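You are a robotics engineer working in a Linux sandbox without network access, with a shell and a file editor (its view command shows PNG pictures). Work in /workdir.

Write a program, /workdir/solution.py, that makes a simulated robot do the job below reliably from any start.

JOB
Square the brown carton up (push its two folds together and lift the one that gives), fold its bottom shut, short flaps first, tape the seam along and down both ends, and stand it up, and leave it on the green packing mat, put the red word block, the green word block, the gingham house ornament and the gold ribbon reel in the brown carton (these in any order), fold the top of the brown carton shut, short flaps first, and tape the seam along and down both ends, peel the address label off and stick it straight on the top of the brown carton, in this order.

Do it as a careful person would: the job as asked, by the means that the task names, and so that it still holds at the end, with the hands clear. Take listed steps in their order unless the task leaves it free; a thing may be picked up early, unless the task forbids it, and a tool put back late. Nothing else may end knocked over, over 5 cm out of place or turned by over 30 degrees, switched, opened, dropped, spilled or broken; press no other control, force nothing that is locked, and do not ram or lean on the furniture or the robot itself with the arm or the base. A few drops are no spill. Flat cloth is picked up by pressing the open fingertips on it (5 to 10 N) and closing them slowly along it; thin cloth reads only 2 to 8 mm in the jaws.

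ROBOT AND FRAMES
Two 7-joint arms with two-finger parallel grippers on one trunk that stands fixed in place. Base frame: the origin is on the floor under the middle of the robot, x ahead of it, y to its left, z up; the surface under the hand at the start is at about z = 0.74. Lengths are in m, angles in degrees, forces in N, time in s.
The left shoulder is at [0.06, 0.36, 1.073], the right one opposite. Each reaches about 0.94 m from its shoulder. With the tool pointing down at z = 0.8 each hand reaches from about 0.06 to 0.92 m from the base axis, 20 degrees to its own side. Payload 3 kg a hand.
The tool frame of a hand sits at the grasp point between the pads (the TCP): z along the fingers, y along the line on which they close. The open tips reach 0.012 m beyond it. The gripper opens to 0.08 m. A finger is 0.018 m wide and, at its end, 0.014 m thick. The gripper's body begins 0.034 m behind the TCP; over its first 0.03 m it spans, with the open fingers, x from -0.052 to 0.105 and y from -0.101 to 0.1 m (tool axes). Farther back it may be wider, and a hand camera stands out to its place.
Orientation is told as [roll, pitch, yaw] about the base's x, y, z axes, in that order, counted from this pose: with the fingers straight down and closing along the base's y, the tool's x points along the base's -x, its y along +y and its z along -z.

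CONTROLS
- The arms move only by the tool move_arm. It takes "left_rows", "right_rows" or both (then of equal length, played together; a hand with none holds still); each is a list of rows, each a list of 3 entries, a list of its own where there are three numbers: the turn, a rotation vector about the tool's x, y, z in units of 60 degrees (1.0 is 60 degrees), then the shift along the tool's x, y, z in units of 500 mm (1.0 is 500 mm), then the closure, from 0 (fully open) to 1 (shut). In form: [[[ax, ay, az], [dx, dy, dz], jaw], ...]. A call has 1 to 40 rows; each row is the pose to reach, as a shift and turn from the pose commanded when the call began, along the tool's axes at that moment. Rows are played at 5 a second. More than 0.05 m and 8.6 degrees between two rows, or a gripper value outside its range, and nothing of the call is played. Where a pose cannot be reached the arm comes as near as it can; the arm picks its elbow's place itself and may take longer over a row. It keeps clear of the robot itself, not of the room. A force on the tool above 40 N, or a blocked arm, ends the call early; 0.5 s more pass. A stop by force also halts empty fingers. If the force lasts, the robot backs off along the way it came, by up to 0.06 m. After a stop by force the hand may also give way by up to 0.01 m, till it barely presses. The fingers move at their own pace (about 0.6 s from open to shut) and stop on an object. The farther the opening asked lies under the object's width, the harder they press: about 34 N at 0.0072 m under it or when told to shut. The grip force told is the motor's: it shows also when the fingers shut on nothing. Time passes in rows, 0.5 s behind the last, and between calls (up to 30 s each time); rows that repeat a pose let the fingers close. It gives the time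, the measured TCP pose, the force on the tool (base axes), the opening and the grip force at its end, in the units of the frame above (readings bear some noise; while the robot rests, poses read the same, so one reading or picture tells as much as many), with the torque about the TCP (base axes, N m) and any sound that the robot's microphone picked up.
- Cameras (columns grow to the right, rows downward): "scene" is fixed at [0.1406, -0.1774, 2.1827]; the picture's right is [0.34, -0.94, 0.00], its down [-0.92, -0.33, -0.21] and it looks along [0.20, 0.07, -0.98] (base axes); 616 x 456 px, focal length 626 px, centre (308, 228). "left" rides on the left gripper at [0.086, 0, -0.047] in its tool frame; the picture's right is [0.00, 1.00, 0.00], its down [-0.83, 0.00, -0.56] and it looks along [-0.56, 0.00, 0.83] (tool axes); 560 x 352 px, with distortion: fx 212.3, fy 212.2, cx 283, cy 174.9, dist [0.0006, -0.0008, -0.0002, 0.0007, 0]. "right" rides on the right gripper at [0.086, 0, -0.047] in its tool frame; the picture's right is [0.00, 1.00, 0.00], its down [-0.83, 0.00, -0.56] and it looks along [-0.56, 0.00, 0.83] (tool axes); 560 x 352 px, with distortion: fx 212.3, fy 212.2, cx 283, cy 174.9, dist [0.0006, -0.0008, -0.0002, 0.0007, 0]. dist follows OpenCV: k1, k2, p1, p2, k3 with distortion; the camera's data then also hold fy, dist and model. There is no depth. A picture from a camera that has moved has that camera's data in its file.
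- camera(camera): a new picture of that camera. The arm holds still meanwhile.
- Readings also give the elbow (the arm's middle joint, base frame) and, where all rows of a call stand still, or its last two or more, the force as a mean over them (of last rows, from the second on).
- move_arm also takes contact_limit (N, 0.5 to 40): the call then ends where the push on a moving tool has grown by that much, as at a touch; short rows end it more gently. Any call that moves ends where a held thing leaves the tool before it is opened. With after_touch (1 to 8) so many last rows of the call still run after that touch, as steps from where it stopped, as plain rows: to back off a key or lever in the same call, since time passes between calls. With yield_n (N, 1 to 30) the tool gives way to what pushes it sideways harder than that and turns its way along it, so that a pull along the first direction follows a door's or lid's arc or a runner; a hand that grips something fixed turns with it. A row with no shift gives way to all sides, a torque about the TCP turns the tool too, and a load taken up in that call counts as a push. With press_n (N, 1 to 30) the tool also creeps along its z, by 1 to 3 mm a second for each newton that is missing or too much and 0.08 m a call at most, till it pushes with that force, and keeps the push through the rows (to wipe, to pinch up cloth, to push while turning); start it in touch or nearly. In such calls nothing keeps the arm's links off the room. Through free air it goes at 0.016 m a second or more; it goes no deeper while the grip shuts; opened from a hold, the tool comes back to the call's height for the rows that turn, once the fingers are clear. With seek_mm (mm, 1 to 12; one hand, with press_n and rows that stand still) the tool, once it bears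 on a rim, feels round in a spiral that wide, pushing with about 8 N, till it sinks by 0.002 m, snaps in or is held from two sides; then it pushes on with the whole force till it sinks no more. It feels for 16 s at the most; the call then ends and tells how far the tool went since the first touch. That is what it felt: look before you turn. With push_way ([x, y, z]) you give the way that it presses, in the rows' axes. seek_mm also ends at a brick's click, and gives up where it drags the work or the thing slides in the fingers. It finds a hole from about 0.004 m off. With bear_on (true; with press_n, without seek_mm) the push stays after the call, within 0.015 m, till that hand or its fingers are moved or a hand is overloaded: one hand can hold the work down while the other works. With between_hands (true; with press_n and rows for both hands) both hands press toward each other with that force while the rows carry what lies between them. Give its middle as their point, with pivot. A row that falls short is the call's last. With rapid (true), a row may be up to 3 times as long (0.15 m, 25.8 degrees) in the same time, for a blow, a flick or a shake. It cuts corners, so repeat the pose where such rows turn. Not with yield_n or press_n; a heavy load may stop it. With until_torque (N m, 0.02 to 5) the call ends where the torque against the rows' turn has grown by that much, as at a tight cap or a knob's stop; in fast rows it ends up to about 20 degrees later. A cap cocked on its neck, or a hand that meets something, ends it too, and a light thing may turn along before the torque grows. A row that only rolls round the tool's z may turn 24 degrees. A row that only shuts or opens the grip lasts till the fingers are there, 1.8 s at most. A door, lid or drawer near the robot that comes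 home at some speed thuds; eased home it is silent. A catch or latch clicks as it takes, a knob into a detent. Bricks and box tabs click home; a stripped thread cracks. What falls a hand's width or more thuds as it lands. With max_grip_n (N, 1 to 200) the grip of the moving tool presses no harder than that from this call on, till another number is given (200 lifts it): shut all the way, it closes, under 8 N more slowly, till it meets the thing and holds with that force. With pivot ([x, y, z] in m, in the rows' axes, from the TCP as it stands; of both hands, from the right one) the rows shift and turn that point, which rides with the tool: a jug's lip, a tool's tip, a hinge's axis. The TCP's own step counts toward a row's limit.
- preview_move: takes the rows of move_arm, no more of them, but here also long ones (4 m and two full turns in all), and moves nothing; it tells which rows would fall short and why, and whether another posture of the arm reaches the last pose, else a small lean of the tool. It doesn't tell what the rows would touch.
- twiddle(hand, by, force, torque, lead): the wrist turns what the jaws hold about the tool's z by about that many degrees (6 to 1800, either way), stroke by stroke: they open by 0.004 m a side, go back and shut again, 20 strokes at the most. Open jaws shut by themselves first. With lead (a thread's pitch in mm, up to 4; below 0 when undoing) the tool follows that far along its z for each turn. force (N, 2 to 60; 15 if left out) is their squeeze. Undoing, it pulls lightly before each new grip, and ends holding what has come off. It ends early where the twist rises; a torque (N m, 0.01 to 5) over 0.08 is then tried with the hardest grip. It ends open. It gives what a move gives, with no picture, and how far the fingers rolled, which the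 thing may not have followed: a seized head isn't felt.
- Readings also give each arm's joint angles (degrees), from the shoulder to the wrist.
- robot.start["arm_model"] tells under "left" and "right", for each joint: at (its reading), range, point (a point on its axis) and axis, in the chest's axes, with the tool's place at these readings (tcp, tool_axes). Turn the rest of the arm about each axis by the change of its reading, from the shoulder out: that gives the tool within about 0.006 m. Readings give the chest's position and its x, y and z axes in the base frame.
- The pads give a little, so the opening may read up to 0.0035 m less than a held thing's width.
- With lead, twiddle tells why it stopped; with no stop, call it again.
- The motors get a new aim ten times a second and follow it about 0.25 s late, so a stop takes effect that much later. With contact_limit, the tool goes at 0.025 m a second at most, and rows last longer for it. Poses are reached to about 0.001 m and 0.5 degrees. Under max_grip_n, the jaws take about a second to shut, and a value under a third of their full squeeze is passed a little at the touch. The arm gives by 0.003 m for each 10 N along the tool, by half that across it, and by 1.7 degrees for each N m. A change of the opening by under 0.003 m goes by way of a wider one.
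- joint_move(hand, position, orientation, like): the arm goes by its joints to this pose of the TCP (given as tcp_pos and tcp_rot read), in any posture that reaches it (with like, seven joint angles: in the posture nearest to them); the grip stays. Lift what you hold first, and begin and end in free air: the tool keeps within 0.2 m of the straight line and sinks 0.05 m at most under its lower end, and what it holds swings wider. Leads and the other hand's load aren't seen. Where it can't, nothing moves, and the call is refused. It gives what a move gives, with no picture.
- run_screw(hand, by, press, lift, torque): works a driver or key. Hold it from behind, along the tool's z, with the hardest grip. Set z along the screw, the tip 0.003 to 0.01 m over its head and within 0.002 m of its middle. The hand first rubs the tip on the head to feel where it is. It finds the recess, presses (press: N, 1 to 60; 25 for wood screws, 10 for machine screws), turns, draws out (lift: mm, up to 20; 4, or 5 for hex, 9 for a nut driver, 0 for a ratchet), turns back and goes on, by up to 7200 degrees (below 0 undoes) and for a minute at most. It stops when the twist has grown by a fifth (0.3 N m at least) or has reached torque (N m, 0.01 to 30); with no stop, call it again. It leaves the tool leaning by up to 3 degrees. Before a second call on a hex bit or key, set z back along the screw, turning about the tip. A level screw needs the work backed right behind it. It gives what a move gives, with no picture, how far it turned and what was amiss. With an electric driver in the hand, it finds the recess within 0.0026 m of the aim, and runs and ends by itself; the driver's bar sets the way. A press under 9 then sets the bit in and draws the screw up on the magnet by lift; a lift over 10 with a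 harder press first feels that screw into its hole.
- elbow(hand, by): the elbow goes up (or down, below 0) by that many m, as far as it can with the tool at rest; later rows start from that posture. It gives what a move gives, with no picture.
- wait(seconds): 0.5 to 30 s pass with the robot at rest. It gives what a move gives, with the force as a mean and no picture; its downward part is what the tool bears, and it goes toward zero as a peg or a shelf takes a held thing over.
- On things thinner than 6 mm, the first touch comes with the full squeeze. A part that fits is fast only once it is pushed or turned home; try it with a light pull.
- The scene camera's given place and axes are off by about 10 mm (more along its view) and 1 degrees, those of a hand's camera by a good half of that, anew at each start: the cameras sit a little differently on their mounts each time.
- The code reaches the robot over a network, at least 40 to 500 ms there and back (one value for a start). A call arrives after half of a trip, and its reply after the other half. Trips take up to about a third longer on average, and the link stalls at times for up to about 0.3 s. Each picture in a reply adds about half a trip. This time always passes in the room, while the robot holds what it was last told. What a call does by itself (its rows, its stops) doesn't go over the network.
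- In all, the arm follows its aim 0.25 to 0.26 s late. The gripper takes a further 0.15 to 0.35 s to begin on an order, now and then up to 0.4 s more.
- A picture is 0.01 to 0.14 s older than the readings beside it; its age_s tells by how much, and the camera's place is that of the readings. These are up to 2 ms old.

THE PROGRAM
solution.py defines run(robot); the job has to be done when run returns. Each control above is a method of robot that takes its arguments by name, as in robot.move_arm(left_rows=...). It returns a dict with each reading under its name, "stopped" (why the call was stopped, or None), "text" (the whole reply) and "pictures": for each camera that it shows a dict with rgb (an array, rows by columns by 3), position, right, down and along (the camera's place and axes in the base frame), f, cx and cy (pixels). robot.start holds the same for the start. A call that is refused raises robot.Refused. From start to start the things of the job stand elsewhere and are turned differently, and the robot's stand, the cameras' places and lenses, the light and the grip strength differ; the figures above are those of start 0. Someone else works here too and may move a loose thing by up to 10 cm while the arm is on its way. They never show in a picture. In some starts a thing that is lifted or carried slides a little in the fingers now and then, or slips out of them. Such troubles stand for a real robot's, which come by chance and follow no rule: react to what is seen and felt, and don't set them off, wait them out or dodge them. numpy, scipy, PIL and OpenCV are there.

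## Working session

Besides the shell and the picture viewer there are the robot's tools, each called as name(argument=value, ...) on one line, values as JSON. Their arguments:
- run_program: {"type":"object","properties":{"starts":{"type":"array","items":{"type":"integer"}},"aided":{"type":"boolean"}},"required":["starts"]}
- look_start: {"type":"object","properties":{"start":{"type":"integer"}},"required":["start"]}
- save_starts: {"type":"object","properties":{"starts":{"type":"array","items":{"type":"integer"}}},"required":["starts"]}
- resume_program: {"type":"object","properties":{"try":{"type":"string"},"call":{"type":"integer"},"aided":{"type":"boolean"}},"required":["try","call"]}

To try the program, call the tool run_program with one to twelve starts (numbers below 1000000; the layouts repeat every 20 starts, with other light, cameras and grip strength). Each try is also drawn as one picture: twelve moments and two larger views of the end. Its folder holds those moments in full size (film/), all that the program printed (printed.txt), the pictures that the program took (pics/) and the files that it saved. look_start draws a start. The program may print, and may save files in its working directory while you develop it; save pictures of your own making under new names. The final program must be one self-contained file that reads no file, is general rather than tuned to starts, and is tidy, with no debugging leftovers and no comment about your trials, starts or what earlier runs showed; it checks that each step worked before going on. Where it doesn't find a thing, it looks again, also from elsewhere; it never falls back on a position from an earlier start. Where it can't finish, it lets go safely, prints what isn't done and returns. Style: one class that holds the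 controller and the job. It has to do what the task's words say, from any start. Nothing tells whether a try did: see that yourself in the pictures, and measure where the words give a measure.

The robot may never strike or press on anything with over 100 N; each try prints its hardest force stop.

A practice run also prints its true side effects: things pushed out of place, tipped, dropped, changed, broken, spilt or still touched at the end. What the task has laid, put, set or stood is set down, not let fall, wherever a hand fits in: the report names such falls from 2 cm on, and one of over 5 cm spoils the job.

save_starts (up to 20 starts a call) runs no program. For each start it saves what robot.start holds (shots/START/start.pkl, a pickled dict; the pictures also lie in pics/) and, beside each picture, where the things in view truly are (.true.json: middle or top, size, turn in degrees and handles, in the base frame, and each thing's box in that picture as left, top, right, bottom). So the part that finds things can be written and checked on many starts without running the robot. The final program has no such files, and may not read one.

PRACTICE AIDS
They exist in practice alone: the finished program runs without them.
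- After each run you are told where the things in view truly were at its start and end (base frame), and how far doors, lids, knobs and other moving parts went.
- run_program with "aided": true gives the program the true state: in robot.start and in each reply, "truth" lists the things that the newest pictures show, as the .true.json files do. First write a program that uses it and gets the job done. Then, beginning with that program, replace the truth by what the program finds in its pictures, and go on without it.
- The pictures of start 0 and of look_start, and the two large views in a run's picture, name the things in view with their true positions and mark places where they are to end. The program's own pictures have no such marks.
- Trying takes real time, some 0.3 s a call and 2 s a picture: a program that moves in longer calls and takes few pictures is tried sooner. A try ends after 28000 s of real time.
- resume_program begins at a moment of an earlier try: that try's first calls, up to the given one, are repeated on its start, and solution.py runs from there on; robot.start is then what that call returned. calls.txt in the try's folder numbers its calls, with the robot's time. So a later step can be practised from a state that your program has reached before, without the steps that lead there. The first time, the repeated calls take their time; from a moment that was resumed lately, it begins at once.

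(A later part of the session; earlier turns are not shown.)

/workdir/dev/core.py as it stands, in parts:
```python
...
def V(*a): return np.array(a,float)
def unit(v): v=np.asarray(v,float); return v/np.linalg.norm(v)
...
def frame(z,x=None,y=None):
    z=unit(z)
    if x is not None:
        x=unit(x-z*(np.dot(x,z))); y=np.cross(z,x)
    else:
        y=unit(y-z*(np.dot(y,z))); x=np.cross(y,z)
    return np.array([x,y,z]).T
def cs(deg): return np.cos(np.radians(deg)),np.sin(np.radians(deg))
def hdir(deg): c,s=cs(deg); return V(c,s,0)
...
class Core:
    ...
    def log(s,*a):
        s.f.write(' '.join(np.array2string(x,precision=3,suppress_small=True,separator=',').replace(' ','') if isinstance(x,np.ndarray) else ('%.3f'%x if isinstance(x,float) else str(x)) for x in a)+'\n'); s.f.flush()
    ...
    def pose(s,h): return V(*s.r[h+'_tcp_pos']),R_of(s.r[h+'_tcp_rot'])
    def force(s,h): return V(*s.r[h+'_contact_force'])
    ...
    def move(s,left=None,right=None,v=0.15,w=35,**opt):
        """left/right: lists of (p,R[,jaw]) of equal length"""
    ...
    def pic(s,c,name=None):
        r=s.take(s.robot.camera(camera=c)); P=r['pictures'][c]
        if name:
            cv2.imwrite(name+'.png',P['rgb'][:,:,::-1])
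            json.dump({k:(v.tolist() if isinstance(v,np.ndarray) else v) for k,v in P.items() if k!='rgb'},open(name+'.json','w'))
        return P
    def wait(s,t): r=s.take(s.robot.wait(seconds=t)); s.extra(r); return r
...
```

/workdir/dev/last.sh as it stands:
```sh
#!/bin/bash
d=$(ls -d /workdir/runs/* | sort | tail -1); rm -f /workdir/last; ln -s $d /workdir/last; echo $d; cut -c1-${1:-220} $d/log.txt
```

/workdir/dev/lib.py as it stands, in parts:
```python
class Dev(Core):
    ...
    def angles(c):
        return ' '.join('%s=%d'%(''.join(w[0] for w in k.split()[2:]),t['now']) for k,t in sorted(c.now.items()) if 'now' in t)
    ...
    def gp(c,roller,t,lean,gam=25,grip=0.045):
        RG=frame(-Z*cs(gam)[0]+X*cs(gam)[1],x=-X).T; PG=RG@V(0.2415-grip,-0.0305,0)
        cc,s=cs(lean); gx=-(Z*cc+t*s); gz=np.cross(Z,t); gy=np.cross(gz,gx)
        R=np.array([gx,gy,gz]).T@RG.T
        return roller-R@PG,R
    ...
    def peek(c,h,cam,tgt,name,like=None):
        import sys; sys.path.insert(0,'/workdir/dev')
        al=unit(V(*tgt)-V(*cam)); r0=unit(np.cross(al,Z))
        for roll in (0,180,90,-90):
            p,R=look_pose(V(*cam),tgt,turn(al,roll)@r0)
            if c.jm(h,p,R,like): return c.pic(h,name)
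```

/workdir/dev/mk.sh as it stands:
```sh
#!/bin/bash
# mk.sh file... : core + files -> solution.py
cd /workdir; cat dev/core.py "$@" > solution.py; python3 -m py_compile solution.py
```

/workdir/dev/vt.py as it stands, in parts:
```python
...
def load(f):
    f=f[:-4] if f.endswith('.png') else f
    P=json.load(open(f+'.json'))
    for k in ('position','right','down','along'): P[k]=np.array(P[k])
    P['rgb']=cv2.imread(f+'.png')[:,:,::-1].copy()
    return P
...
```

View /workdir/view/a.png

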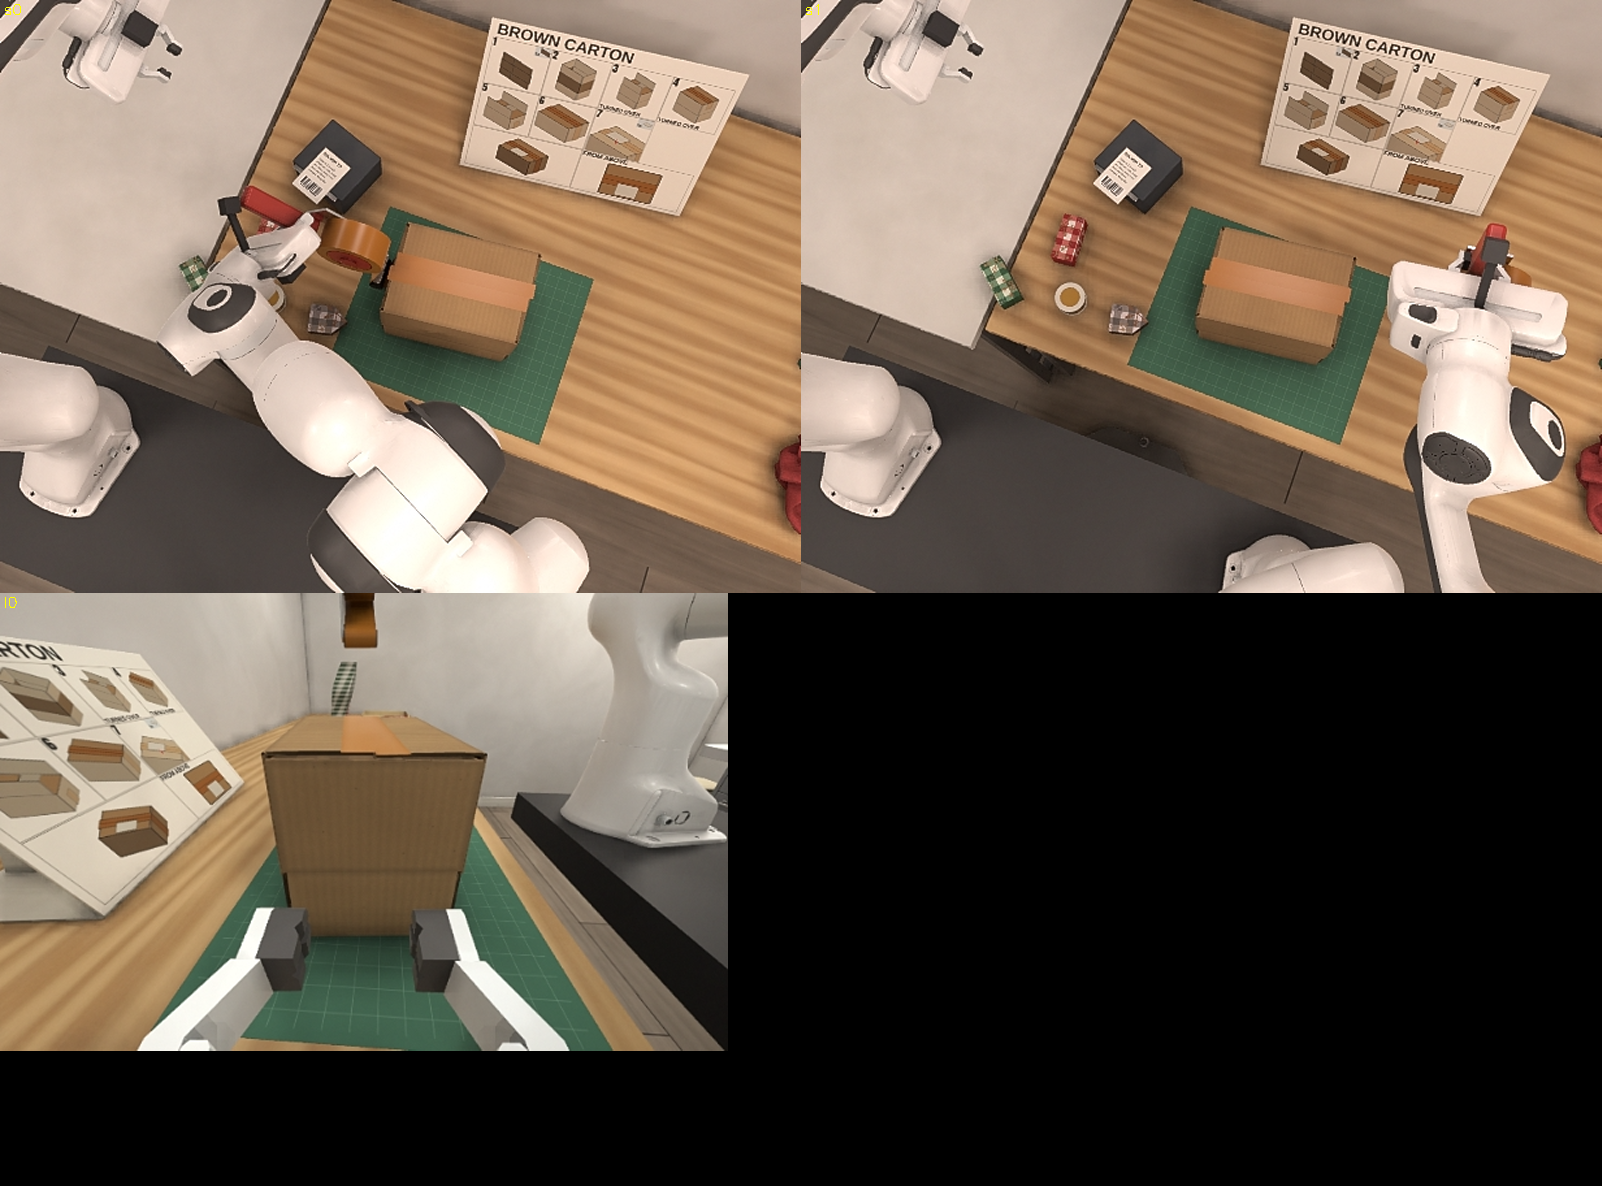

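```bash
cd /workdir; cat > dev/e10.py <<'EOF'
def run(robot):
    c=Dev(robot); c.wait(0.5)
    u=hdir(-84); C=V(0.491,-0.159,0.9185); t=-u
    def go(*st,**opt): return c.move(right=[c.gp(C+t*s+Z*z,t,lean) for s,z,lean in st],**opt)
    def st(tag):
        r=c.wait(0.5); f=V(*r['right_mean force']); c.log('#%d'%c.n,tag,f,r['right_ft_torque'][0],r['right_grip_width'],c.angles()[:22],c.T['brown carton left bottom flap']['pivot']); return f
    st('start')
    for s in (0.125,0.12,0.116,0.112): go((s,-0.018,55),v=0.02); f=st(s)
    for z in (-0.03,-0.045,-0.06): s-=0.005; go((s,z,55),v=0.03); st(z)
    for l in (45,36,30,24): go((s,-0.06,l),w=15); st(l)
    go((s+0.03,-0.06,24),v=0.04); st('away')
    go((s+0.03,0.1,24),v=0.1); st('away')
    go((-0.2,0.15,10),v=0.15); st('away')
    c.peek('left',(0.47,0.12,0.97),C+t*0.1125-Z*0.03,'l0')
EOF
dev/mk.sh dev/lib.py dev/e10.py
```

```text
(no output)
```

resume_program(try="031_start0", call=253, aided=true)

```text
start 0: the program ran to its end; ended at 469 s after 32 calls; force stops 0; side effects: order gun is still touched; picture: runs/032_start0/film.png
truly, at the start (base frame, m): green packing mat top [0.466, -0.185, 0.74], turned -90.0 degrees; red word block middle [0.48, 0.197, 0.758], turned 6.0 degrees; brown carton inside top [0.416, -0.161, 0.818], turned -80.0 degrees; green word block middle [0.363, 0.28, 0.758], turned -130.0 degrees; gingham house ornament middle [0.381, 0.039, 0.751], turned -166.0 degrees; gold ribbon reel middle [0.38, 0.152, 0.754], turned 53.0 degrees; address label middle [0.611, 0.14, 0.815], turned -110.0 degrees; label feeder middle [0.647, 0.127, 0.777], turned -110.0 degrees; brown carton back top flap middle [0.574, -0.286, 0.751], turned to 0.0 degrees (shut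 90.0, open 0.0); brown carton back wall middle [0.486, -0.301, 0.751], turned to 178.0 degrees (shut 90.0, open 0.0); red tape gun middle [0.491, -0.519, 0.769], turned 24.0 degrees; brown carton back bottom flap middle [0.399, -0.316, 0.751], turned to 0.0 degrees (shut 90.0, open 0.0); brown carton front top flap middle [0.548, -0.138, 0.742], turned to 0.0 degrees (shut 90.0, open 0.0); carton leaflet middle [0.868, -0.276, 0.873], turned -83.0 degrees; brown carton left top flap middle [0.538, -0.104, 0.748], turned to 0.0 degrees (shut 90.0, open 0.0); brown carton left wall middle [0.454, -0.119, 0.748], turned to 2.0 degrees (shut 90.0, open 0.0)
truly, at the end (base frame, m): brown carton middle [0.412, -0.209, 0.866], turned -83.0 degrees; red word block middle [0.48, 0.197, 0.758], turned 6.0 degrees; brown carton inside top [0.488, -0.2, 0.911], turned -83.0 degrees; green word block middle [0.363, 0.28, 0.758], turned -130.0 degrees; gingham house ornament middle [0.381, 0.039, 0.751], turned -166.0 degrees; gold ribbon reel middle [0.38, 0.152, 0.754], turned 53.0 degrees; address label middle [0.611, 0.14, 0.815], turned -110.0 degrees; red tape gun middle [0.512, -0.38, 1.218], turned -90.0 degrees; brown carton left wall middle [0.475, -0.092, 0.866], turned to 87.4 degrees (shut 90.0, open 0.0); brown carton left top flap middle [0.475, -0.092, 0.782], turned to 0.0 degrees (shut 90.0, open 0.0); brown carton left bottom flap middle [0.478, -0.13, 0.91], turned to 94.4 degrees (shut 90.0, open 0.0); label feeder middle [0.647, 0.127, 0.777], turned -110.0 degrees; brown carton front bottom flap middle [0.45, -0.204, 0.917], turned to 90.3 degrees (shut 90.0, open 0.0); brown carton back bottom flap middle [0.527, -0.201, 0.917], turned to 90.3 degrees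 (shut 90.0, open 0.0); brown carton back wall middle [0.565, -0.197, 0.866], turned to 92.6 degrees (shut 90.0, open 0.0); brown carton back top flap middle [0.565, -0.197, 0.778], turned to 0.7 degrees (shut 90.0, open 0.0)
truly, parts that move: brown carton back top flap turns from 90 (shut) to 0 (open) degrees: 0 at the start, 0 to 0.7 on the way, 0.7 at the end; brown carton back wall turns from 90 (shut) to 0 (open) degrees: 178 at the start, 92.6 to 178 on the way, 92.6 at the end; brown carton back bottom flap turns from 90 (shut) to 0 (open) degrees: 0 at the start, 0 to 90.5 on the way, 90.3 at the end; brown carton front top flap turns from 90 (shut) to 0 (open) degrees: 0 at the start, 0 to 0 on the way, 0 at the end; brown carton left top flap turns from 90 (shut) to 0 (open) degrees: 0 at the start, 0 to 0 on the way, 0 at the end; brown carton left wall turns from 90 (shut) to 0 (open) degrees: 2 at the start, 2 to 87.4 on the way, 87.4 at the end; brown carton left bottom flap turns from 90 (shut) to 0 (open) degrees: 94.7 at the start, 94.4 to 94.7 on the way, 94.4 at the end; brown carton front bottom flap turns from 90 (shut) to 0 (open) degrees: 90.4 at the start, 90.3 to 90.5 on the way, 90.3 at the end
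```

```bash
cd /workdir; dev/last.sh; dev/m 2 1.3 l0.png
```

```text
/workdir/runs/032_start0
#2 start [-0.04,-0.12,-4.16] 0.300 0.023 bbf=90 bw=92 fbf=90 lb [0.473, -0.051, 0.913]
#4 0.125 [0.06,0.02,-3.93] 0.320 0.023 bbf=90 bw=92 fbf=90 lb [0.473, -0.051, 0.913]
#6 0.120 [0.04,-0.04,-4.27] 0.310 0.023 bbf=90 bw=92 fbf=90 lb [0.473, -0.051, 0.913]
#8 0.116 [0.03,-0.16,-4.06] 0.310 0.023 bbf=90 bw=92 fbf=90 lb [0.473, -0.051, 0.913]
#10 0.112 [0.28,0.32,-4.13] 0.280 0.023 bbf=90 bw=92 fbf=90 lb [0.473, -0.051, 0.913]
#12 -0.030 [0.06,0.06,-3.95] 0.300 0.023 bbf=90 bw=92 fbf=90 lb [0.474, -0.057, 0.913]
#14 -0.045 [0.08,0.19,-4.07] 0.350 0.023 bbf=90 bw=92 fbf=90 lb [0.474, -0.062, 0.913]
#16 -0.060 [0.1,0.23,-4.18] 0.330 0.023 bbf=90 bw=92 fbf=90 lb [0.474, -0.068, 0.913]
#18 45 [0.05,-0.08,-4.25] 0.290 0.023 bbf=90 bw=92 fbf=90 lb [0.474, -0.068, 0.913]
#20 36 [0.22,0.14,-3.74] 0.250 0.023 bbf=90 bw=92 fbf=90 lb [0.474, -0.074, 0.913]
#22 30 [-0.04,0.21,-3.99] 0.240 0.023 bbf=90 bw=92 fbf=90 lb [0.475, -0.083, 0.913]
#24 24 [-0.01,0.36,-3.83] 0.200 0.023 bbf=90 btf=0 bw=92 fbf [0.475, -0.092, 0.913]
#26 away [0.11,-0.04,-3.93] 0.210 0.022 bbf=90 bw=92 fbf=90 lb [0.475, -0.092, 0.913]
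  #27  heard: snap
#28 away [0.07,0.27,-4.29] 0.180 0.022 bbf=90 bw=92 fbf=90 lb [0.475, -0.092, 0.913]
#30 away [0.07,-0.1,-3.98] 0.150 0.022 bbf=90 bw=92 fbf=90 lb [0.475, -0.092, 0.913]
```

View /workdir/view/a.png

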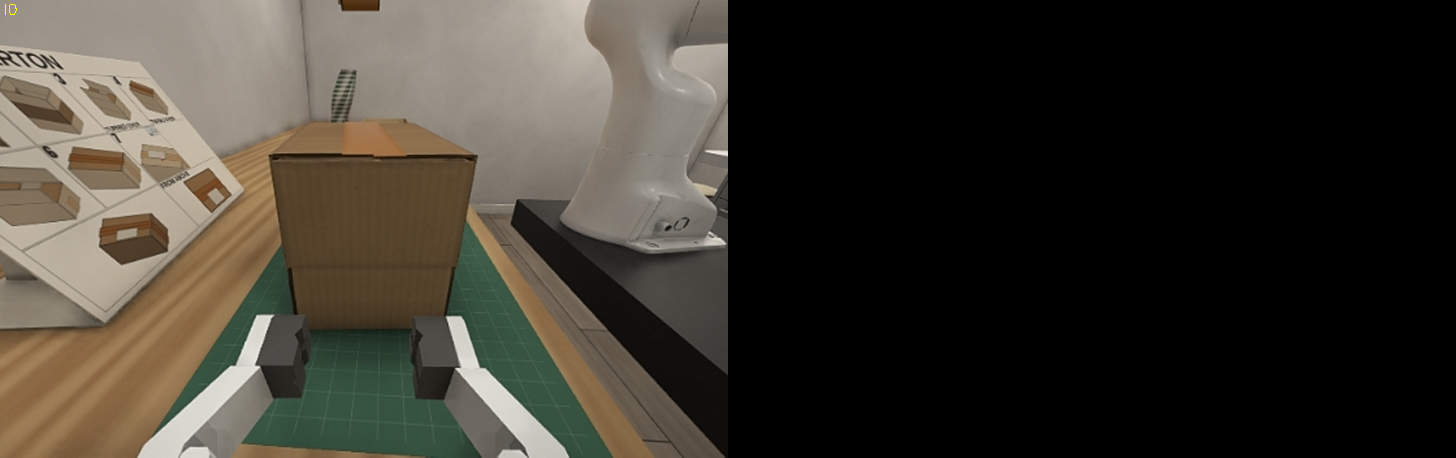

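```bash
cd /workdir
ls shots/0 shots/0/pics; python3 - <<'EOF'
import json,glob,numpy as np
for s in range(20):
    T={}
    for f in glob.glob(f'/workdir/shots/{s}/pics/*.true.json'):
        d=json.load(open(f)); d=d.get('things',d) if isinstance(d,dict) else d
        for t in d: T[t['name']]=t
    if s==0: print(T['red tape gun'],T['address label'],T['red word block'],T['gingham house ornament'],sep='\n')
    m=np.array(T['green packing mat']['top'])
    def rel(k,q=None):
        if k not in T: return '      --      '
        t=T[k]; p=np.array(t.get('middle',t.get('top'))); y=t.get('yaw',t.get('turn'))
        return '%5.2f %5.2f %4d'%(*(p-m)[:2],y)
    print(s,'%.2f %.2f'%tuple(m[:2]),'|',' |'.join(rel(k) for k in ('red tape gun','red word block','green word block','gingham house ornament','gold ribbon reel','label feeder','carton leaflet')))
EOF
```

```text
shots/0:
pics
start.pkl

shots/0/pics:
000_left.json
000_left.png
000_left.true.json
000_right.json
000_right.png
000_right.true.json
000_scene.json
000_scene.png
000_scene.true.json
{'name': 'red tape gun', 'centre': [0.491, -0.519, 0.769], 'size': [0.307, 0.125, 0.058], 'yaw': 24.0, 'tilt': 0, 'foot_top_z': [0.74, 0.798], 'handles': [[0.413, -0.573, 0.769]]}
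{'name': 'address label', 'centre': [0.611, 0.14, 0.815], 'size': [0.06, 0.09, 0.0], 'yaw': -110.0, 'tilt': 0, 'foot_top_z': [0.814, 0.816], 'box': [115, 67, 184, 166]}
{'name': 'red word block', 'centre': [0.48, 0.197, 0.758], 'size': [0.085, 0.04, 0.036], 'yaw': 6.0, 'tilt': 0, 'foot_top_z': [0.74, 0.776], 'box': [174, -4, 229, 22]}
{'name': 'gingham house ornament', 'centre': [0.381, 0.039, 0.751], 'size': [0.05, 0.068, 0.022], 'yaw': -166.0, 'tilt': 0, 'foot_top_z': [0.74, 0.762]}Traceback (most recent call last):
  File "<stdin>", line 13, in <module>
  File "<stdin>", line 13, in <genexpr>
  File "<stdin>", line 12, in rel
TypeError: unsupported operand type(s) for -: 'NoneType' and 'float'
```

```bash
cd /workdir; cat > dev/lay.py <<'EOF'
import json,glob,numpy as np
def truth(s):
    T={}
    for f in glob.glob(f'/workdir/shots/{s}/pics/*.true.json'):
        d=json.load(open(f)); d=d.get('things',d) if isinstance(d,dict) else d
        for t in d: T[t['name']]=t
    return T
if __name__=='__main__':
  for s in range(20):
    T=truth(s)
    m=np.array(T['green packing mat']['top'])
    def rel(k,q=None):
        if k not in T: return '      --       '
        t=T[k]; p=np.array(t.get('centre',t.get('top'))); y=t.get('yaw',t.get('turn'))
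        return '%5.2f %5.2f %4d'%(*(p-m)[:2],y)
    print('%2d'%s,'%.2f %.2f'%tuple(m[:2]),'|',' |'.join(rel(k) for k in ('red tape gun','red word block','green word block','gingham house ornament','gold ribbon reel','label feeder','carton leaflet')))
EOF
python3 dev/lay.py
```

```text
 0 0.47 -0.18 |  0.02 -0.33   24 | 0.01  0.38    6 |-0.10  0.47 -130 |-0.09  0.22 -166 |-0.09  0.34   53 | 0.18  0.31 -110 | 0.40 -0.09  -83
 1 0.47 -0.18 |  0.03 -0.29   -8 |-0.13  0.27  -98 |-0.12  0.39   87 | 0.05  0.22   -8 |-0.03  0.36  -46 | 0.20  0.32  -73 | 0.36 -0.08  -84
 2 0.52 -0.14 |  0.08 -0.32   -3 |-0.14  0.28   21 |-0.12  0.39 -101 | 0.00  0.29   92 | 0.01  0.38  137 | 0.18  0.26  -86 | 0.38 -0.01  -86
 3 0.52 -0.23 |       --        |-0.10  0.28  -64 |-0.11  0.39  -90 | 0.01  0.29 -126 | 0.02  0.39 -126 | 0.24  0.28  -75 |      --       
 4 0.57 -0.18 |       --        |-0.11  0.25  -95 |-0.12  0.39   51 | 0.04  0.23  140 | 0.01  0.36   41 |      --        |      --       
 5 0.47 -0.14 |       --        | 0.04  0.40    0 |-0.14  0.44   72 | 0.06  0.32   36 |-0.12  0.32  -24 | 0.25  0.28  -60 | 0.36 -0.04  -93
 6 0.47 -0.18 |  0.05 -0.30  -10 |-0.08  0.25 -143 |-0.12  0.36   46 | 0.04  0.30  -48 | 0.05  0.40 -178 | 0.20  0.31  -59 |      --       
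 7 0.47 -0.09 |       --        |-0.11  0.25  104 |-0.13  0.45   61 | 0.02  0.22    5 |-0.04  0.36   76 | 0.15  0.31  -94 |      --       
 8 0.52 -0.09 |  0.09 -0.30   21 |-0.12  0.28  143 |-0.12  0.46  133 |-0.02  0.25    4 |-0.01  0.39  -47 |      --        | 0.38 -0.11  -90
 9 0.52 -0.09 |  0.01 -0.24    3 |-0.08  0.22 -152 |-0.07  0.47   58 | 0.04  0.40   -9 |-0.12  0.35   -7 |      --        | 0.37 -0.11 -106
10 0.57 -0.18 |  0.02 -0.34   17 |-0.09  0.28   58 |-0.08  0.40  165 | 0.03  0.25   74 | 0.04  0.34   19 | 0.20  0.33  -93 |      --       
11 0.57 -0.18 |       --        |-0.13  0.28  170 |-0.13  0.36  -26 |-0.11  0.18   96 | 0.08  0.42 -152 | 0.16  0.30  -90 |      --       
12 0.57 -0.09 |  0.03 -0.32  -20 |-0.12  0.29   51 |-0.08  0.39  -30 | 0.02  0.29   52 | 0.03  0.38  102 |      --        | 0.38 -0.12  -84
13 0.47 -0.18 |       --        |-0.14  0.25  151 | 0.05  0.40   91 | 0.03  0.29  121 |-0.14  0.38  -35 | 0.16  0.30  -90 |      --       
14 0.47 -0.14 |       --        |-0.15  0.28  -96 | 0.08  0.43   -4 |-0.05  0.27   53 |-0.12  0.40  -70 | 0.16  0.30  -90 | 0.37 -0.04  -90
15 0.47 -0.14 |       --        | 0.02  0.46   70 |-0.13  0.33  -73 | 0.01  0.27 -130 | 0.01  0.36 -108 | 0.16  0.30  -90 | 0.37 -0.04  -90
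16 0.47 -0.23 |  0.09 -0.31   -5 |-0.08  0.22 -105 |-0.10  0.35   46 | 0.04  0.31   40 | 0.02  0.40  -68 | 0.24  0.27  -71 |      --       
17 0.47 -0.14 |       --        |-0.12  0.22  -18 | 0.08  0.42  180 | 0.04  0.28  -41 |-0.08  0.35 -145 | 0.24  0.27 -106 | 0.38 -0.10  -85
18 0.47 -0.18 |  0.06 -0.32  -10 |-0.11  0.23   42 |-0.11  0.37 -128 |-0.01  0.24    6 |-0.01  0.38 -109 | 0.12  0.28  -79 | 0.39 -0.09 -102
19 0.57 -0.18 |       --        | 0.15  0.41 -134 |-0.09  0.29 -170 |-0.08  0.39  -34 | 0.01  0.29   13 |      --        |      --       
```

```bash
cd /workdir; cat > dev/e10.py <<'EOF'
def run(robot):
    c=Dev(robot); c.wait(0.5)
    u=hdir(-84); C=V(0.491,-0.159,0.9185); t=-u; w=np.cross(Z,u)
    def go(*st,**opt): return c.move(right=[c.gp(C+t*s+Z*z,t,lean) for s,z,lean in st],**opt)
    RG=frame(-Z*cs(25)[0]+X*cs(25)[1],x=-X).T; PG=RG@V(0.2415-0.045,-0.0305,0)
    def roller(): p,R=c.pose('right'); d=p+R@PG-C; return V(d@t,d[2])
    def st(tag):
        f0=c.force('right'); r=c.wait(0.5); f=V(*r['right_mean force']); c.log('#%d'%c.n,tag,roller()*1000,f0,f,r['right_ft_torque'][0],r['right_grip_width'],c.angles()[:22],c.T['brown carton left bottom flap']['pivot']); return f
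    def press(d,n,F,v,hold=0):
        p,R=c.cmd['right']
        return c.move(right=[(p,R)]*hold+[(p+d,R)],v=v,press_n=F,push_way=list(R.T@unit(n)))
    p,R=c.cmd['left']
    c.move(left=[(p,R)]*8,press_n=14,push_way=list(R.T@-Z),bear_on=True)
    go((-0.16,0.02,-5),(-0.135,-0.06,-5)); st('pre')
    press(0*Z,t,4,0.03,hold=15); st('on')
    press(Z*0.048,t,4,0.02); st('up')
    press((Z+t)*0.02,t-Z,4,0.004); st('edge')
    press(t*(-0.03-roller()[0]),-Z,8,0.03); st('top')
    p,R=c.cmd['left']
    c.move(left=[(p+Z*0.02+t*0.005,R),(p+Z*0.08+t*0.1,R),(V(0.62,0.35,1.15),R)],v=0.2); st('left off')
    press(t*(0.07-roller()[0]),-Z,8,0.03); st('top')
    s,z=roller()
    go((s,z+0.015,-5),v=0.05); go((s,z+0.015,55),w=30); st('leaned'); c.log(c.r['right_joint angles'])
    RL=frame(-Z,x=t)
    H=C-t*0.03
    c.move(left=[(V(0.6,0.3,1.25),RL,0.0),(H+V(0.06,0.08,0.28),RL),(H+Z*0.1,RL),(H+Z*0.02,RL)],v=0.2); c.log(c.r['left_joint angles'])
    p,R=c.cmd['left']
    c.move(left=[(p,R)]*8,press_n=14,push_way=list(R.T@-Z),bear_on=True); c.st('held')
    c.pic('scene','s0')
    go((s-0.005,z+0.008,55))
    press(0*Z,-Z,5,0.03,hold=10); st('on')
    press(t*(0.100-roller()[0]),-Z,5,0.02); st('top')
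    press((t-Z)*0.022,-t-Z,3.5,0.004); st('edge')
    press(-Z*0.04,-t,4,0.02); st('down')
    s,z=roller(); go((s+0.02,z,55)); st('off')
    p,R=c.cmd['left']
    c.move(left=[(H+Z*0.1,RL),(H+V(0.06,0.08,0.28),RL),(V(0.6,0.35,1.25),RL)],v=0.2)
    go((s+0.02,0.1,45),v=0.1); st('away')
    go((-0.25,0.15,10),v=0.2); st('away')
    c.peek('left',(0.47,0.12,0.97),C+t*0.1125-Z*0.03,'l0')
    c.pic('right','r0')
EOF
dev/mk.sh dev/lib.py dev/e10.py
```

```text
(no output)
```

resume_program(try="025_start0", call=214, aided=true)

```text
start 0: the program crashed; ended at 407 s after 20 calls; force stops 0; side effects: order gun is still touched; picture: runs/033_start0/film.png
truly, at the start (base frame, m): green packing mat top [0.466, -0.185, 0.74], turned -90.0 degrees; red word block middle [0.48, 0.197, 0.758], turned 6.0 degrees; brown carton inside top [0.416, -0.161, 0.818], turned -80.0 degrees; green word block middle [0.363, 0.28, 0.758], turned -130.0 degrees; gingham house ornament middle [0.381, 0.039, 0.751], turned -166.0 degrees; gold ribbon reel middle [0.38, 0.152, 0.754], turned 53.0 degrees; address label middle [0.611, 0.14, 0.815], turned -110.0 degrees; label feeder middle [0.647, 0.127, 0.777], turned -110.0 degrees; brown carton back top flap middle [0.574, -0.286, 0.751], turned to 0.0 degrees (shut 90.0, open 0.0); brown carton back wall middle [0.486, -0.301, 0.751], turned to 178.0 degrees (shut 90.0, open 0.0); red tape gun middle [0.491, -0.519, 0.769], turned 24.0 degrees; brown carton back bottom flap middle [0.399, -0.316, 0.751], turned to 0.0 degrees (shut 90.0, open 0.0); brown carton front top flap middle [0.548, -0.138, 0.742], turned to 0.0 degrees (shut 90.0, open 0.0); carton leaflet middle [0.868, -0.276, 0.873],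 turned -83.0 degrees; brown carton left top flap middle [0.538, -0.104, 0.748], turned to 0.0 degrees (shut 90.0, open 0.0); brown carton left wall middle [0.454, -0.119, 0.748], turned to 2.0 degrees (shut 90.0, open 0.0)
truly, at the end (base frame, m): brown carton middle [0.414, -0.163, 0.866], turned -83.0 degrees; green word block middle [0.363, 0.28, 0.758], turned -130.0 degrees; gingham house ornament middle [0.381, 0.039, 0.751], turned -166.0 degrees; address label middle [0.611, 0.14, 0.815], turned -110.0 degrees; brown carton back bottom flap middle [0.53, -0.155, 0.923], turned to 81.7 degrees (shut 90.0, open 0.0); brown carton right bottom flap middle [0.502, -0.23, 0.91], turned to 95.3 degrees (shut 90.0, open 0.0); brown carton front bottom flap middle [0.452, -0.159, 0.919], turned to 87.3 degrees (shut 90.0, open 0.0); red tape gun middle [0.467, 0.002, 1.061], turned -93.0 degrees; brown carton left bottom flap middle [0.48, -0.084, 0.91], turned to 94.8 degrees (shut 90.0, open 0.0); brown carton right wall middle [0.505, -0.268, 0.866], turned to 87.5 degrees (shut 90.0, open 0.0); brown carton left wall middle [0.477, -0.046, 0.866], turned to 87.5 degrees (shut 90.0, open 0.0); brown carton back top flap middle [0.566, -0.15, 0.778], turned to 2.3 degrees (shut 90.0, open 0.0); brown carton front top flap middle [0.415, -0.163, 0.778], turned to 1.3 degrees (shut 90.0, open 0.0); brown carton left top flap middle [0.477, -0.046, 0.782], turned to 0.0 degrees (shut 90.0, open 0.0); label feeder middle [0.647, 0.127, 0.777], turned -110.0 degrees; carton leaflet middle [0.868, -0.276, 0.873], turned -83.0 degrees
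truly, parts that move: brown carton back top flap turns from 90 (shut) to 0 (open) degrees: 0 at the start, 0 to 2.3 on the way, 2.3 at the end; brown carton back wall turns from 90 (shut) to 0 (open) degrees: 178 at the start, 92.5 to 178 on the way, 92.5 at the end; brown carton back bottom flap turns from 90 (shut) to 0 (open) degrees: 0 at the start, 0 to 90.3 on the way, 81.7 at the end; brown carton front top flap turns from 90 (shut) to 0 (open) degrees: 0 at the start, 0 to 1.3 on the way, 1.3 at the end; brown carton left top flap turns from 90 (shut) to 0 (open) degrees: 0 at the start, 0 to 0 on the way, 0 at the end; brown carton left wall turns from 90 (shut) to 0 (open) degrees: 2 at the start, 2 to 87.5 on the way, 87.5 at the end; brown carton left bottom flap turns from 90 (shut) to 0 (open) degrees: 94.7 at the start, 94.7 to 97 on the way, 94.8 at the end; brown carton front bottom flap turns from 90 (shut) to 0 (open) degrees: 90.4 at the start, 78.8 to 90.5 on the way, 87.3 at the end
Traceback (most recent call last):
  File "solution.py", line 282, in run
    c.move(left=[(V(0.6,0.3,1.25),RL,0.0),(H+V(0.06,0.08,0.28),RL),(H+Z*0.1,RL),(H+Z*0.02,RL)],v=0.2); c.log(c.r['left_joint angles'])
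    ~~~~~~^^^^^^^^^^^^^^^^^^^^^^^^^^^^^^^^^^^^^^^^^^^^^^^^^^^^^^^^^^^^^^^^^^^^^^^^^^^^^^^^^^^^^^^^^^^
  File "solution.py", line 78, in move
    s.log('  q',*[s.r[h+'_joint angles'] for h in paths]); raise RuntimeError('out of reach')
                                                           ^^^^^^^^^^^^^^^^^^^^^^^^^^^^^^^^^^
RuntimeError: out of reach
```

```bash
cd /workdir; dev/last.sh; dev/m 2 1.2 s0.png l0.png r0.png
```

```text
/workdir/runs/033_start0
#4 pre [-135.051,-61.63] [0.,-0.9,-3.7] [-0.19,0.14,-4.] 0.080 0.022 bbf=90 bw=92 fbf=90 ft [0.478, -0.048, 0.913]
#6 on [-127.635,-62.417] [0.,-3.4,-3.3] [0.33,-3.16,-3.87] -0.530 0.022 bbf=90 bw=92 fbf=90 ft [0.478, -0.048, 0.913]
#8 up [-127.22,-14.634] [0.4,-3.9,-4.9] [0.31,-3.61,-3.99] -0.590 0.022 bbf=90 bw=92 fbf=90 ft [0.478, -0.047, 0.913]
  #9  heard: rip, rip
#10 edge [-110.566,5.96] [1.,-4.6,-3.4] [0.81,-4.45,-2.62] -0.810 0.023 bbf=90 bw=92 fbf=90 ft [0.478, -0.047, 0.913]
  #12  heard: snap
#12 top [-22.564,11.347] [1.7,-4.1,11.9] [0.46,-1.75,10.34] 0.180 0.022 bbf=90 bw=92 fbf=90 ft [0.478, -0.047, 0.913]
#14 left off [-21.474,12.383] [0.6,-0.3,1.2] [-0.02,-0.12,0.52] 0.260 0.022 bbf=86 bw=92 fbf=90 ft [0.476, -0.046, 0.913]
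#16 top [69.326,12.191] [-0.7,-1.4,0.7] [-0.61,-0.69,0.49] 0.180 0.022 bbf=86 bw=92 fbf=90 ft [0.476, -0.046, 0.913]
#19 leaned [69.443,24.487] [-1.1,-1.1,-1.5] [-0.12,0.5,-0.98] -0.040 0.022 bbf=77 bw=92 fbf=82 ft [0.477, -0.046, 0.913]
[66.1, 4.7, -4.2, 127.3, -88.0, 71.0, -107.1]
  #20  left hand out of reach, approached as far as the arm can: row 26 (row 26: the arm would meet the other arm; short by 0.014 m and 0.0 degrees)
  q [23.9, 40.2, 36.2, 86.0, -25.9, 63.6, -18.2][ WARN:0@0.029] global loadsave.cpp:275 findDecoder imread_('s0.png'): can't open/read file: check file path/integrity
Traceback (most recent call last):
  File "/workdir/dev/mont.py", line 10, in <module>
    im=cv2.resize(im,None,fx=sc,fy=sc,interpolation=cv2.INTER_CUBIC if sc>1 else cv2.INTER_AREA)
cv2.error: OpenCV(4.12.0) /io/opencv/modules/imgproc/src/resize.cpp:4208: error: (-215:Assertion failed) !ssize.empty() in function 'resize'
```

View /workdir/view/a.png

```text
The path /workdir/view/a.png does not exist. Please provide a valid path.
```

```bash
cd /workdir; for r in 011 012 026 027 028 029; do echo "== $r"; sed -n '/^def run/,$p' runs/${r}_start0/solution.py | grep -v "def st\|r=c.wait\|def go\|c=Dev\|c=Core" | cut -c1-170; cut -c1-75 runs/${r}_start0/log.txt; done
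```

```text
== 011
def run(robot):
    g=c.T['red tape gun']; h=V(*g['handles'][0])
    gx=hdir(g['yaw']); gy=np.cross(Z,gx); gam=25; grip=0.045
    R=frame(-Z*cs(gam)[0]+gx*cs(gam)[1],x=-gx); p=h+gx*grip
    G=np.array([gx,gy,Z]).T
    c.move(right=[(p+Z*0.1,R,0.3),(p,R)],v=0.2)
    c.log('w',c.grip('right',1.0),c.r['right_grip_force'])
    RG=R.T@G; PG=R.T@(h-p)+RG@V(0.225,-0.033,0)
    c.move(right=[(p+Z*0.2,R)],v=0.08)
    def gp(roller,t,lean):
        cc,s=cs(lean); gx=-(Z*cc+t*s); gz=np.cross(Z,t); gy=np.cross(gz,gx)
        R=np.array([gx,gy,gz]).T@RG.T
        return roller-R@PG,R
    c.jm('right',*gp(V(0.56,-0.3,0.86),Y,30),like=[20,-10,-10,150,130,30,20]); c.log(c.r['right_joint angles'])
    c.pic('scene','s0')
    c.move(right=gp(V(0.56,-0.3,0.775),Y,30))
    c.move(right=gp(V(0.56,-0.3,0.755),Y,30),contact_limit=3); c.state('touch')
    c.move(right=(c.cmd['right'][0]-Z*0.001,c.cmd['right'][1]))
    z=c.cmd['right'][0][2]-gp(V(0,0,0),Y,30)[0][2]; c.log('roller z',z)
    for y in (-0.295,-0.29,-0.28,-0.26,-0.23,-0.2):
    c.look('left',(0.68,-0.12,0.92),(0.56,-0.24,0.77),(0,-1,0),'l0')
    c.log([k for k in c.now])
w 0.022 34.600
[-0.38, 0.34, -3.97] [-0.2, 0.25, -0.03] {'name': 'red tape gun', 'centre':
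[-63.1, -75.1, 94.5, 141.4, 136.2, 11.8, 92.1]
[-0.09, 0.11, -4.32] [0.25, -0.03, -0.01] {'name': 'red tape gun', 'centre'
  #9 stopped in row 1 (right hand): changed by as much as was asked 
#9 t=22 touch L [0.605,0.278,0.984] [-0.1,-0.5,0.] R [0.558,-0.239,0.948] [
roller z 0.774
-0.295 [-0.06,-0.31,0.11] [-0.18, -0.04, -0.03] 0.022 [0.467, -0.193, 0.752
-0.290 [-0.15,-0.22,2.97] [-0.3, -0.03, 0.01] 0.022 [0.467, -0.193, 0.752]
-0.280 [0.17,-0.61,0.77] [-0.16, -0.04, 0.03] 0.022 [0.467, -0.193, 0.752]
-0.260 [0.2,-0.81,3.33] [-0.49, -0.05, 0.04] 0.022 [0.467, -0.193, 0.752]
-0.230 [-0.02,-0.68,3.31] [-0.44, -0.1, -0.01] 0.022 [0.467, -0.193, 0.749]
-0.200 [0.17,-0.3,4.62] [-0.46, -0.07, -0.03] 0.022 [0.467, -0.192, 0.749]
refused it found no way there; nothing moved
['green packing mat', 'red word block', 'green word block', 'gingham house 
== 012
def run(robot):
    gam=25; gx=X; gy=Y
    R=frame(-Z*cs(gam)[0]+gx*cs(gam)[1],x=-gx)
    RG=R.T; PG=RG@V(0.225-0.045,-0.033,0)
    def gp(roller,t,lean):
        cc,s=cs(lean); gx=-(Z*cc+t*s); gz=np.cross(Z,t); gy=np.cross(gz,gx)
        R=np.array([gx,gy,gz]).T@RG.T
        return roller-R@PG,R
    cam=V(0.66,-0.08,0.87)
    for rt in ((1,0,0),(1,-1,0),(-1,1,0),(-1,0,0)):
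        if c.look('left',cam,(0.56,-0.24,0.78),rt,'l0'): break
    z=0.774
    for l in (15,0,-15,-30,-45,-55,-62):
        c.move(right=[gp(V(0.56,-0.2,z),Y,ll) for ll in (l+8,l)],w=20); st(l)
        if l in (0,-45,-55,-62): c.pic('left','l_%d'%-l)
    c.move(right=gp(V(0.56,-0.19,z+0.02),Y,-62),v=0.03); st('up'); c.pic('left','l_u1')
    c.move(right=gp(V(0.56,-0.17,z+0.06),Y,-62),v=0.03); st('up'); c.pic('left','l_u2')
refused it found no way there; nothing moved
refused it found no way there; nothing moved
refused it found no way there; nothing moved
  #5 stopped (left hand): passed its limit at 40 N (the readings are from a
#8 15 [0.21,-0.68,9.52] [-0.24, -0.13, -0.01] 0.022 [0.467, -0.192, 0.749] 
#10 0 [0.46,-0.73,10.64] [0.44, -0.23, -0.04] 0.022 [0.467, -0.192, 0.749] 
#13 -15 [0.32,0.,5.4] [0.85, -0.14, -0.04] 0.022 [0.467, -0.192, 0.749] ['r
  #14  right hand out of reach, approached as far as the arm can: row 1 (ro
  short right 0.047 [-67.8, -84.1, 100.9, 152.9, 164.5, 48.3, 116.6]
#15 -30 [0.6,-0.17,4.61] [0.79, -0.15, -0.05] 0.022 [0.467, -0.192, 0.749] 
  #16  right hand out of reach, approached as far as the arm can: row 1 (ro
  short right 0.090 [-68.2, -85.7, 101.3, 153.2, 164.4, 49.9, 118.9]
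#17 -45 [0.11,0.34,2.32] [0.63, -0.11, -0.03] 0.022 [0.467, -0.192, 0.749] 
  #19  right hand out of reach, approached as far as the arm can: row 1 (ro
  short right 0.118 [-68.8, -85.5, 101.2, 153.5, 164.4, 50.7, 118.7]
#20 -55 [0.32,-0.04,1.86] [0.53, -0.06, -0.01] 0.022 [0.467, -0.192, 0.749]
  #22  right hand out of reach, approached as far as the arm can: row 2 (ro
  short right 0.135 [-71.7, -74.7, 99.1, 152.9, 164.1, 48.9, 108.3]
#23 -62 [-0.16,-0.51,0.59] [0.36, -0.02, 0.01] 0.022 [0.467, -0.192, 0.749]
  short right 0.135 [-70.1, -66.5, 97.1, 150.7, 163.5, 42.2, 101.2]
#26 up [0.07,0.08,-4.16] [-0.02, 0.02, 0.01] 0.022 [0.467, -0.192, 0.749] [
  short right 0.136 [-66.0, -65.5, 96.1, 147.2, 162.2, 34.9, 103.4]
#29 up [-0.07,-0.05,-3.9] [-0.02, -0.01, 0.0] 0.022 [0.467, -0.192, 0.749] 
== 026
def run(robot):
    u=hdir(-84); C=V(0.491,-0.159,0.9185); t=-u
    go(-0.16,0.02,3); go(-0.15,-0.05,3); st('near')
    go(-0.11,-0.05,3,contact_limit=2.5); st('touch')
    s=(c.cmd['right'][0]-c.gp(C,t,3)[0])@t; c.log('s',s)
    s+=0.004
    for z in (-0.05,-0.045,-0.035,-0.02,-0.005): go(s,z,3,v=0.03); st(z)
    go(s+0.003,0.005,3,v=0.03); st('edge')
    go(s+0.012,0.010,3,v=0.03); st('edge2')
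    for ss in (-0.1,-0.08,-0.06): go(ss,0.010,3,v=0.03); st(ss)
    c.pic('scene','s0')
#4 near [-1.33,0.55,8.95] [0.11,-0.05,-4.46] [0.13, 0.03, 0.0] bbf=90 btf=5
  #5 stopped in row 2 (right hand): changed by as much as was asked 
#6 touch [-0.43,1.62,5.07] [0.16,-1.64,-3.79] [-0.19, -0.06, -0.04] bbf=88 
s -0.122
#8 -0.050 [-0.95,3.03,5.06] [0.59,-4.71,-3.74] [-0.77, -0.07, -0.06] bbf=88
#10 -0.045 [-1.03,3.26,5.09] [0.38,-4.07,-3.95] [-0.69, -0.07, -0.06] bbf=8
  #11  heard: rip
#12 -0.035 [-0.84,3.26,5.1] [0.45,-4.29,-4.41] [-0.76, -0.04, -0.05] bbf=88
  #13  heard: rip
#14 -0.020 [-0.42,3.2,4.77] [-0.03,-4.52,-4.26] [-0.77, -0.03, -0.05] bbf=8
  #15  heard: rip
#16 -0.005 [-0.62,3.03,5.24] [0.61,-4.2,-4.44] [-0.68, -0.04, -0.06] bbf=88
#18 edge [-0.4,3.23,4.99] [0.34,-4.74,-3.15] [-0.87, -0.1, -0.05] bbf=88 bt
  #19  heard: rip
#20 edge2 [-0.38,3.31,5.05] [0.61,-5.67,-2.52] [-1.02, -0.13, -0.08] bbf=88
#22 -0.100 [-0.54,3.39,4.98] [1.02,-6.07,-1.] [-1.07, -0.2, -0.04] bbf=88 b
#24 -0.080 [-0.33,3.2,4.88] [1.46,-7.22,1.74] [-1.3, -0.3, -0.07] bbf=88 bt
#26 -0.060 [-0.74,3.29,4.85] [1.34,-7.51,1.36] [-1.42, -0.37, -0.05] bbf=88
== 027
def run(robot):
    u=hdir(-84); C=V(0.491,-0.159,0.9185); t=-u
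    p,R=c.cmd['left']
    c.move(left=[(p,R)]*8,press_n=14,push_way=list(R.T@-Z),bear_on=True); st('bear')
    go((-0.16,0.02,3),(-0.14,-0.055,3)); st('near')
    go((-0.11,-0.055,3),contact_limit=2.5); st('touch')
    s=(c.cmd['right'][0]-c.gp(C,t,3)[0])@t; c.log('s',s)
    s+=0.003
    go((s,-0.055,3),(s,0.0,3),v=0.04); st('up')
    go((s+0.001,0.006,3),(s+0.005,0.010,3),(s+0.012,0.011,3),v=0.03); st('edge')
    for ss in (-0.09,-0.06,-0.04): go((ss,0.009,8),v=0.04); st(ss)
    p,R=c.cmd['left']
    c.move(left=[(p+Z*0.02+t*0.005,R),(p+Z*0.08+t*0.1,R)],v=0.05); st('left off')
    c.move(left=look_pose(V(0.62,0.06,1.06),(0.5,-0.2,0.92),(-1,0,0))); c.pic('left','l0')
#3 bear [-2.22,0.97,13.8] [0.04,-0.06,-4.33] [0.11, -0.03, 0.0] bbf=90 bw=9
#5 near [-0.76,1.19,14.1] [-0.2,0.13,-4.34] [0.09, 0.01, 0.02] bbf=90 bw=92
  #6 stopped in row 1 (right hand): changed by as much as was asked 
#7 touch [-1.,1.59,14.22] [0.19,-2.02,-3.94] [-0.32, -0.06, -0.03] bbf=90 b
s -0.125
  #8  heard: rip
#9 up [-1.26,1.46,13.9] [0.45,-1.14,-2.3] [-0.14, 0.0, 0.01] bbf=90 bw=92 f
#11 edge [-1.35,1.19,13.83] [0.07,0.25,-4.12] [0.1, 0.02, 0.01] bbf=90 bw=9
#13 -0.090 [-0.95,1.15,14.17] [0.04,-0.33,-4.11] [0.13, 0.05, 0.02] bbf=90 
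#15 -0.060 [-0.91,1.19,13.88] [-0.04,0.11,-4.] [0.12, 0.03, 0.0] bbf=90 bw=
#17 -0.040 [-0.95,1.25,13.9] [-0.05,0.05,-4.2] [0.11, 0.03, 0.0] bbf=90 bw=
  #18  heard: snap, rip
#19 left off [-0.19,0.12,-0.21] [0.32,-0.03,-1.69] [0.11, 0.03, 0.01] bbf=8
  #20  left hand out of reach, approached as far as the arm can: row 15 (ro
  q [-75.2, -72.0, 98.2, 143.1, 163.6, 111.1, -208.7]
== 028
def run(robot):
    p,R=c.cmd['left']
    c.move(left=(V(0.6,0.12,1.05),R))
    c.move(left=(V(0.66,0.0,1.02),turn(Z,-35)@c.side('left',-Y,35))); c.pic('left','l0')
    c.move(left=(V(0.68,-0.12,1.0),turn(Z,-75)@c.side('left',-Y,25))); c.pic('left','l1'); c.log(c.r['left_joint angles'])
    c.move(left=(V(0.66,-0.22,0.99),turn(Z,-100)@c.side('left',-Y,20))); c.pic('left','l2'); c.log(c.r['left_joint angles'])
  #5  left hand out of reach, approached as far as the arm can: row 4 (row 
  q [20.5, 65.7, 25.7, 27.0, 3.6, 101.5, -113.7]
== 029
def run(robot):
    p,R=c.cmd['left']
    c.move(left=(V(0.6,0.12,1.05),R))
    c.move(left=(V(0.62,-0.06,1.03),turn(Z,-35)@c.side('left',-Y,0))); c.pic('left','l0')
    c.move(left=(V(0.61,-0.2,0.98),turn(Z,-70)@c.side('left',-Y,0))); c.pic('left','l1'); c.log(c.r['left_joint angles'])
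  #5  left hand out of reach, approached as far as the arm can: row 5 (row 
  q [13.9, 72.0, 77.4, 51.0, -68.1, 91.9, -91.9]
```

```bash
cd /workdir; cat > dev/e10.py <<'EOF'
def run(robot):
    c=Dev(robot); c.wait(0.5)
    u=hdir(-84); C=V(0.491,-0.159,0.9185); t=-u; w=np.cross(Z,u)
    def go(*st,**opt): return c.move(right=[c.gp(C+t*s+Z*z,t,lean) for s,z,lean in st],**opt)
    def step(s,z,l,v=0.03,tag=''):
        r=go(*[(s,z,l)]*4,v=v); f=V(*r['right_mean force'])+Z*4.1; f=V(f@t,f[2])
        c.log('#%d'%c.n,tag,V(s,z)*1000,l,f.round(1),r['right_ft_torque'][0],r['right_grip_width'],c.angles()[:22]); return f
    p,R=c.cmd['left']
    c.move(left=[(p,R)]*8,press_n=14,push_way=list(R.T@-Z),bear_on=True)
    go((-0.16,0.02,3),(-0.135,-0.075,3))
    s=-0.126; z=-0.075
    for F in (2,2.6,3.2,3.8,4.4):
        for i in range(4):
            f=-step(s,z,3)[0]
            if abs(f-F)<0.3: break
            s+=np.clip((F-f)*0.0009,-0.002,0.002)
        z+=0.015; step(s,z,3,tag='ROLL')
    step(s-0.008,0,3); step(s-0.008,0.02,3)
    s=-0.106; z=0.009; step(s,0.02,3)
    for l,F in ((3,3),(3,5),(-10,6),(-22,6),(-35,6),(10,6)):
        for i in range(5):
            f=step(s,z,l)[1]
            if abs(f-F)<0.7: break
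            z-=np.clip((F-f)*0.0004,-0.002,0.002)
        s+=0.018; step(s,z,l,tag='ROLL')
    step(s,z+0.03,10,v=0.1);step(s,z+0.06,10,v=0.1);step(s,z+0.09,10,v=0.1);step(s,z+0.12,10,v=0.1)
    go((-0.3,0.1,-10)); c.pic('scene','s0')
    go((-0.25,-0.05,-40)); c.pic('right','r0')
EOF
dev/mk.sh dev/lib.py dev/e10.py
```

```text
(no output)
```

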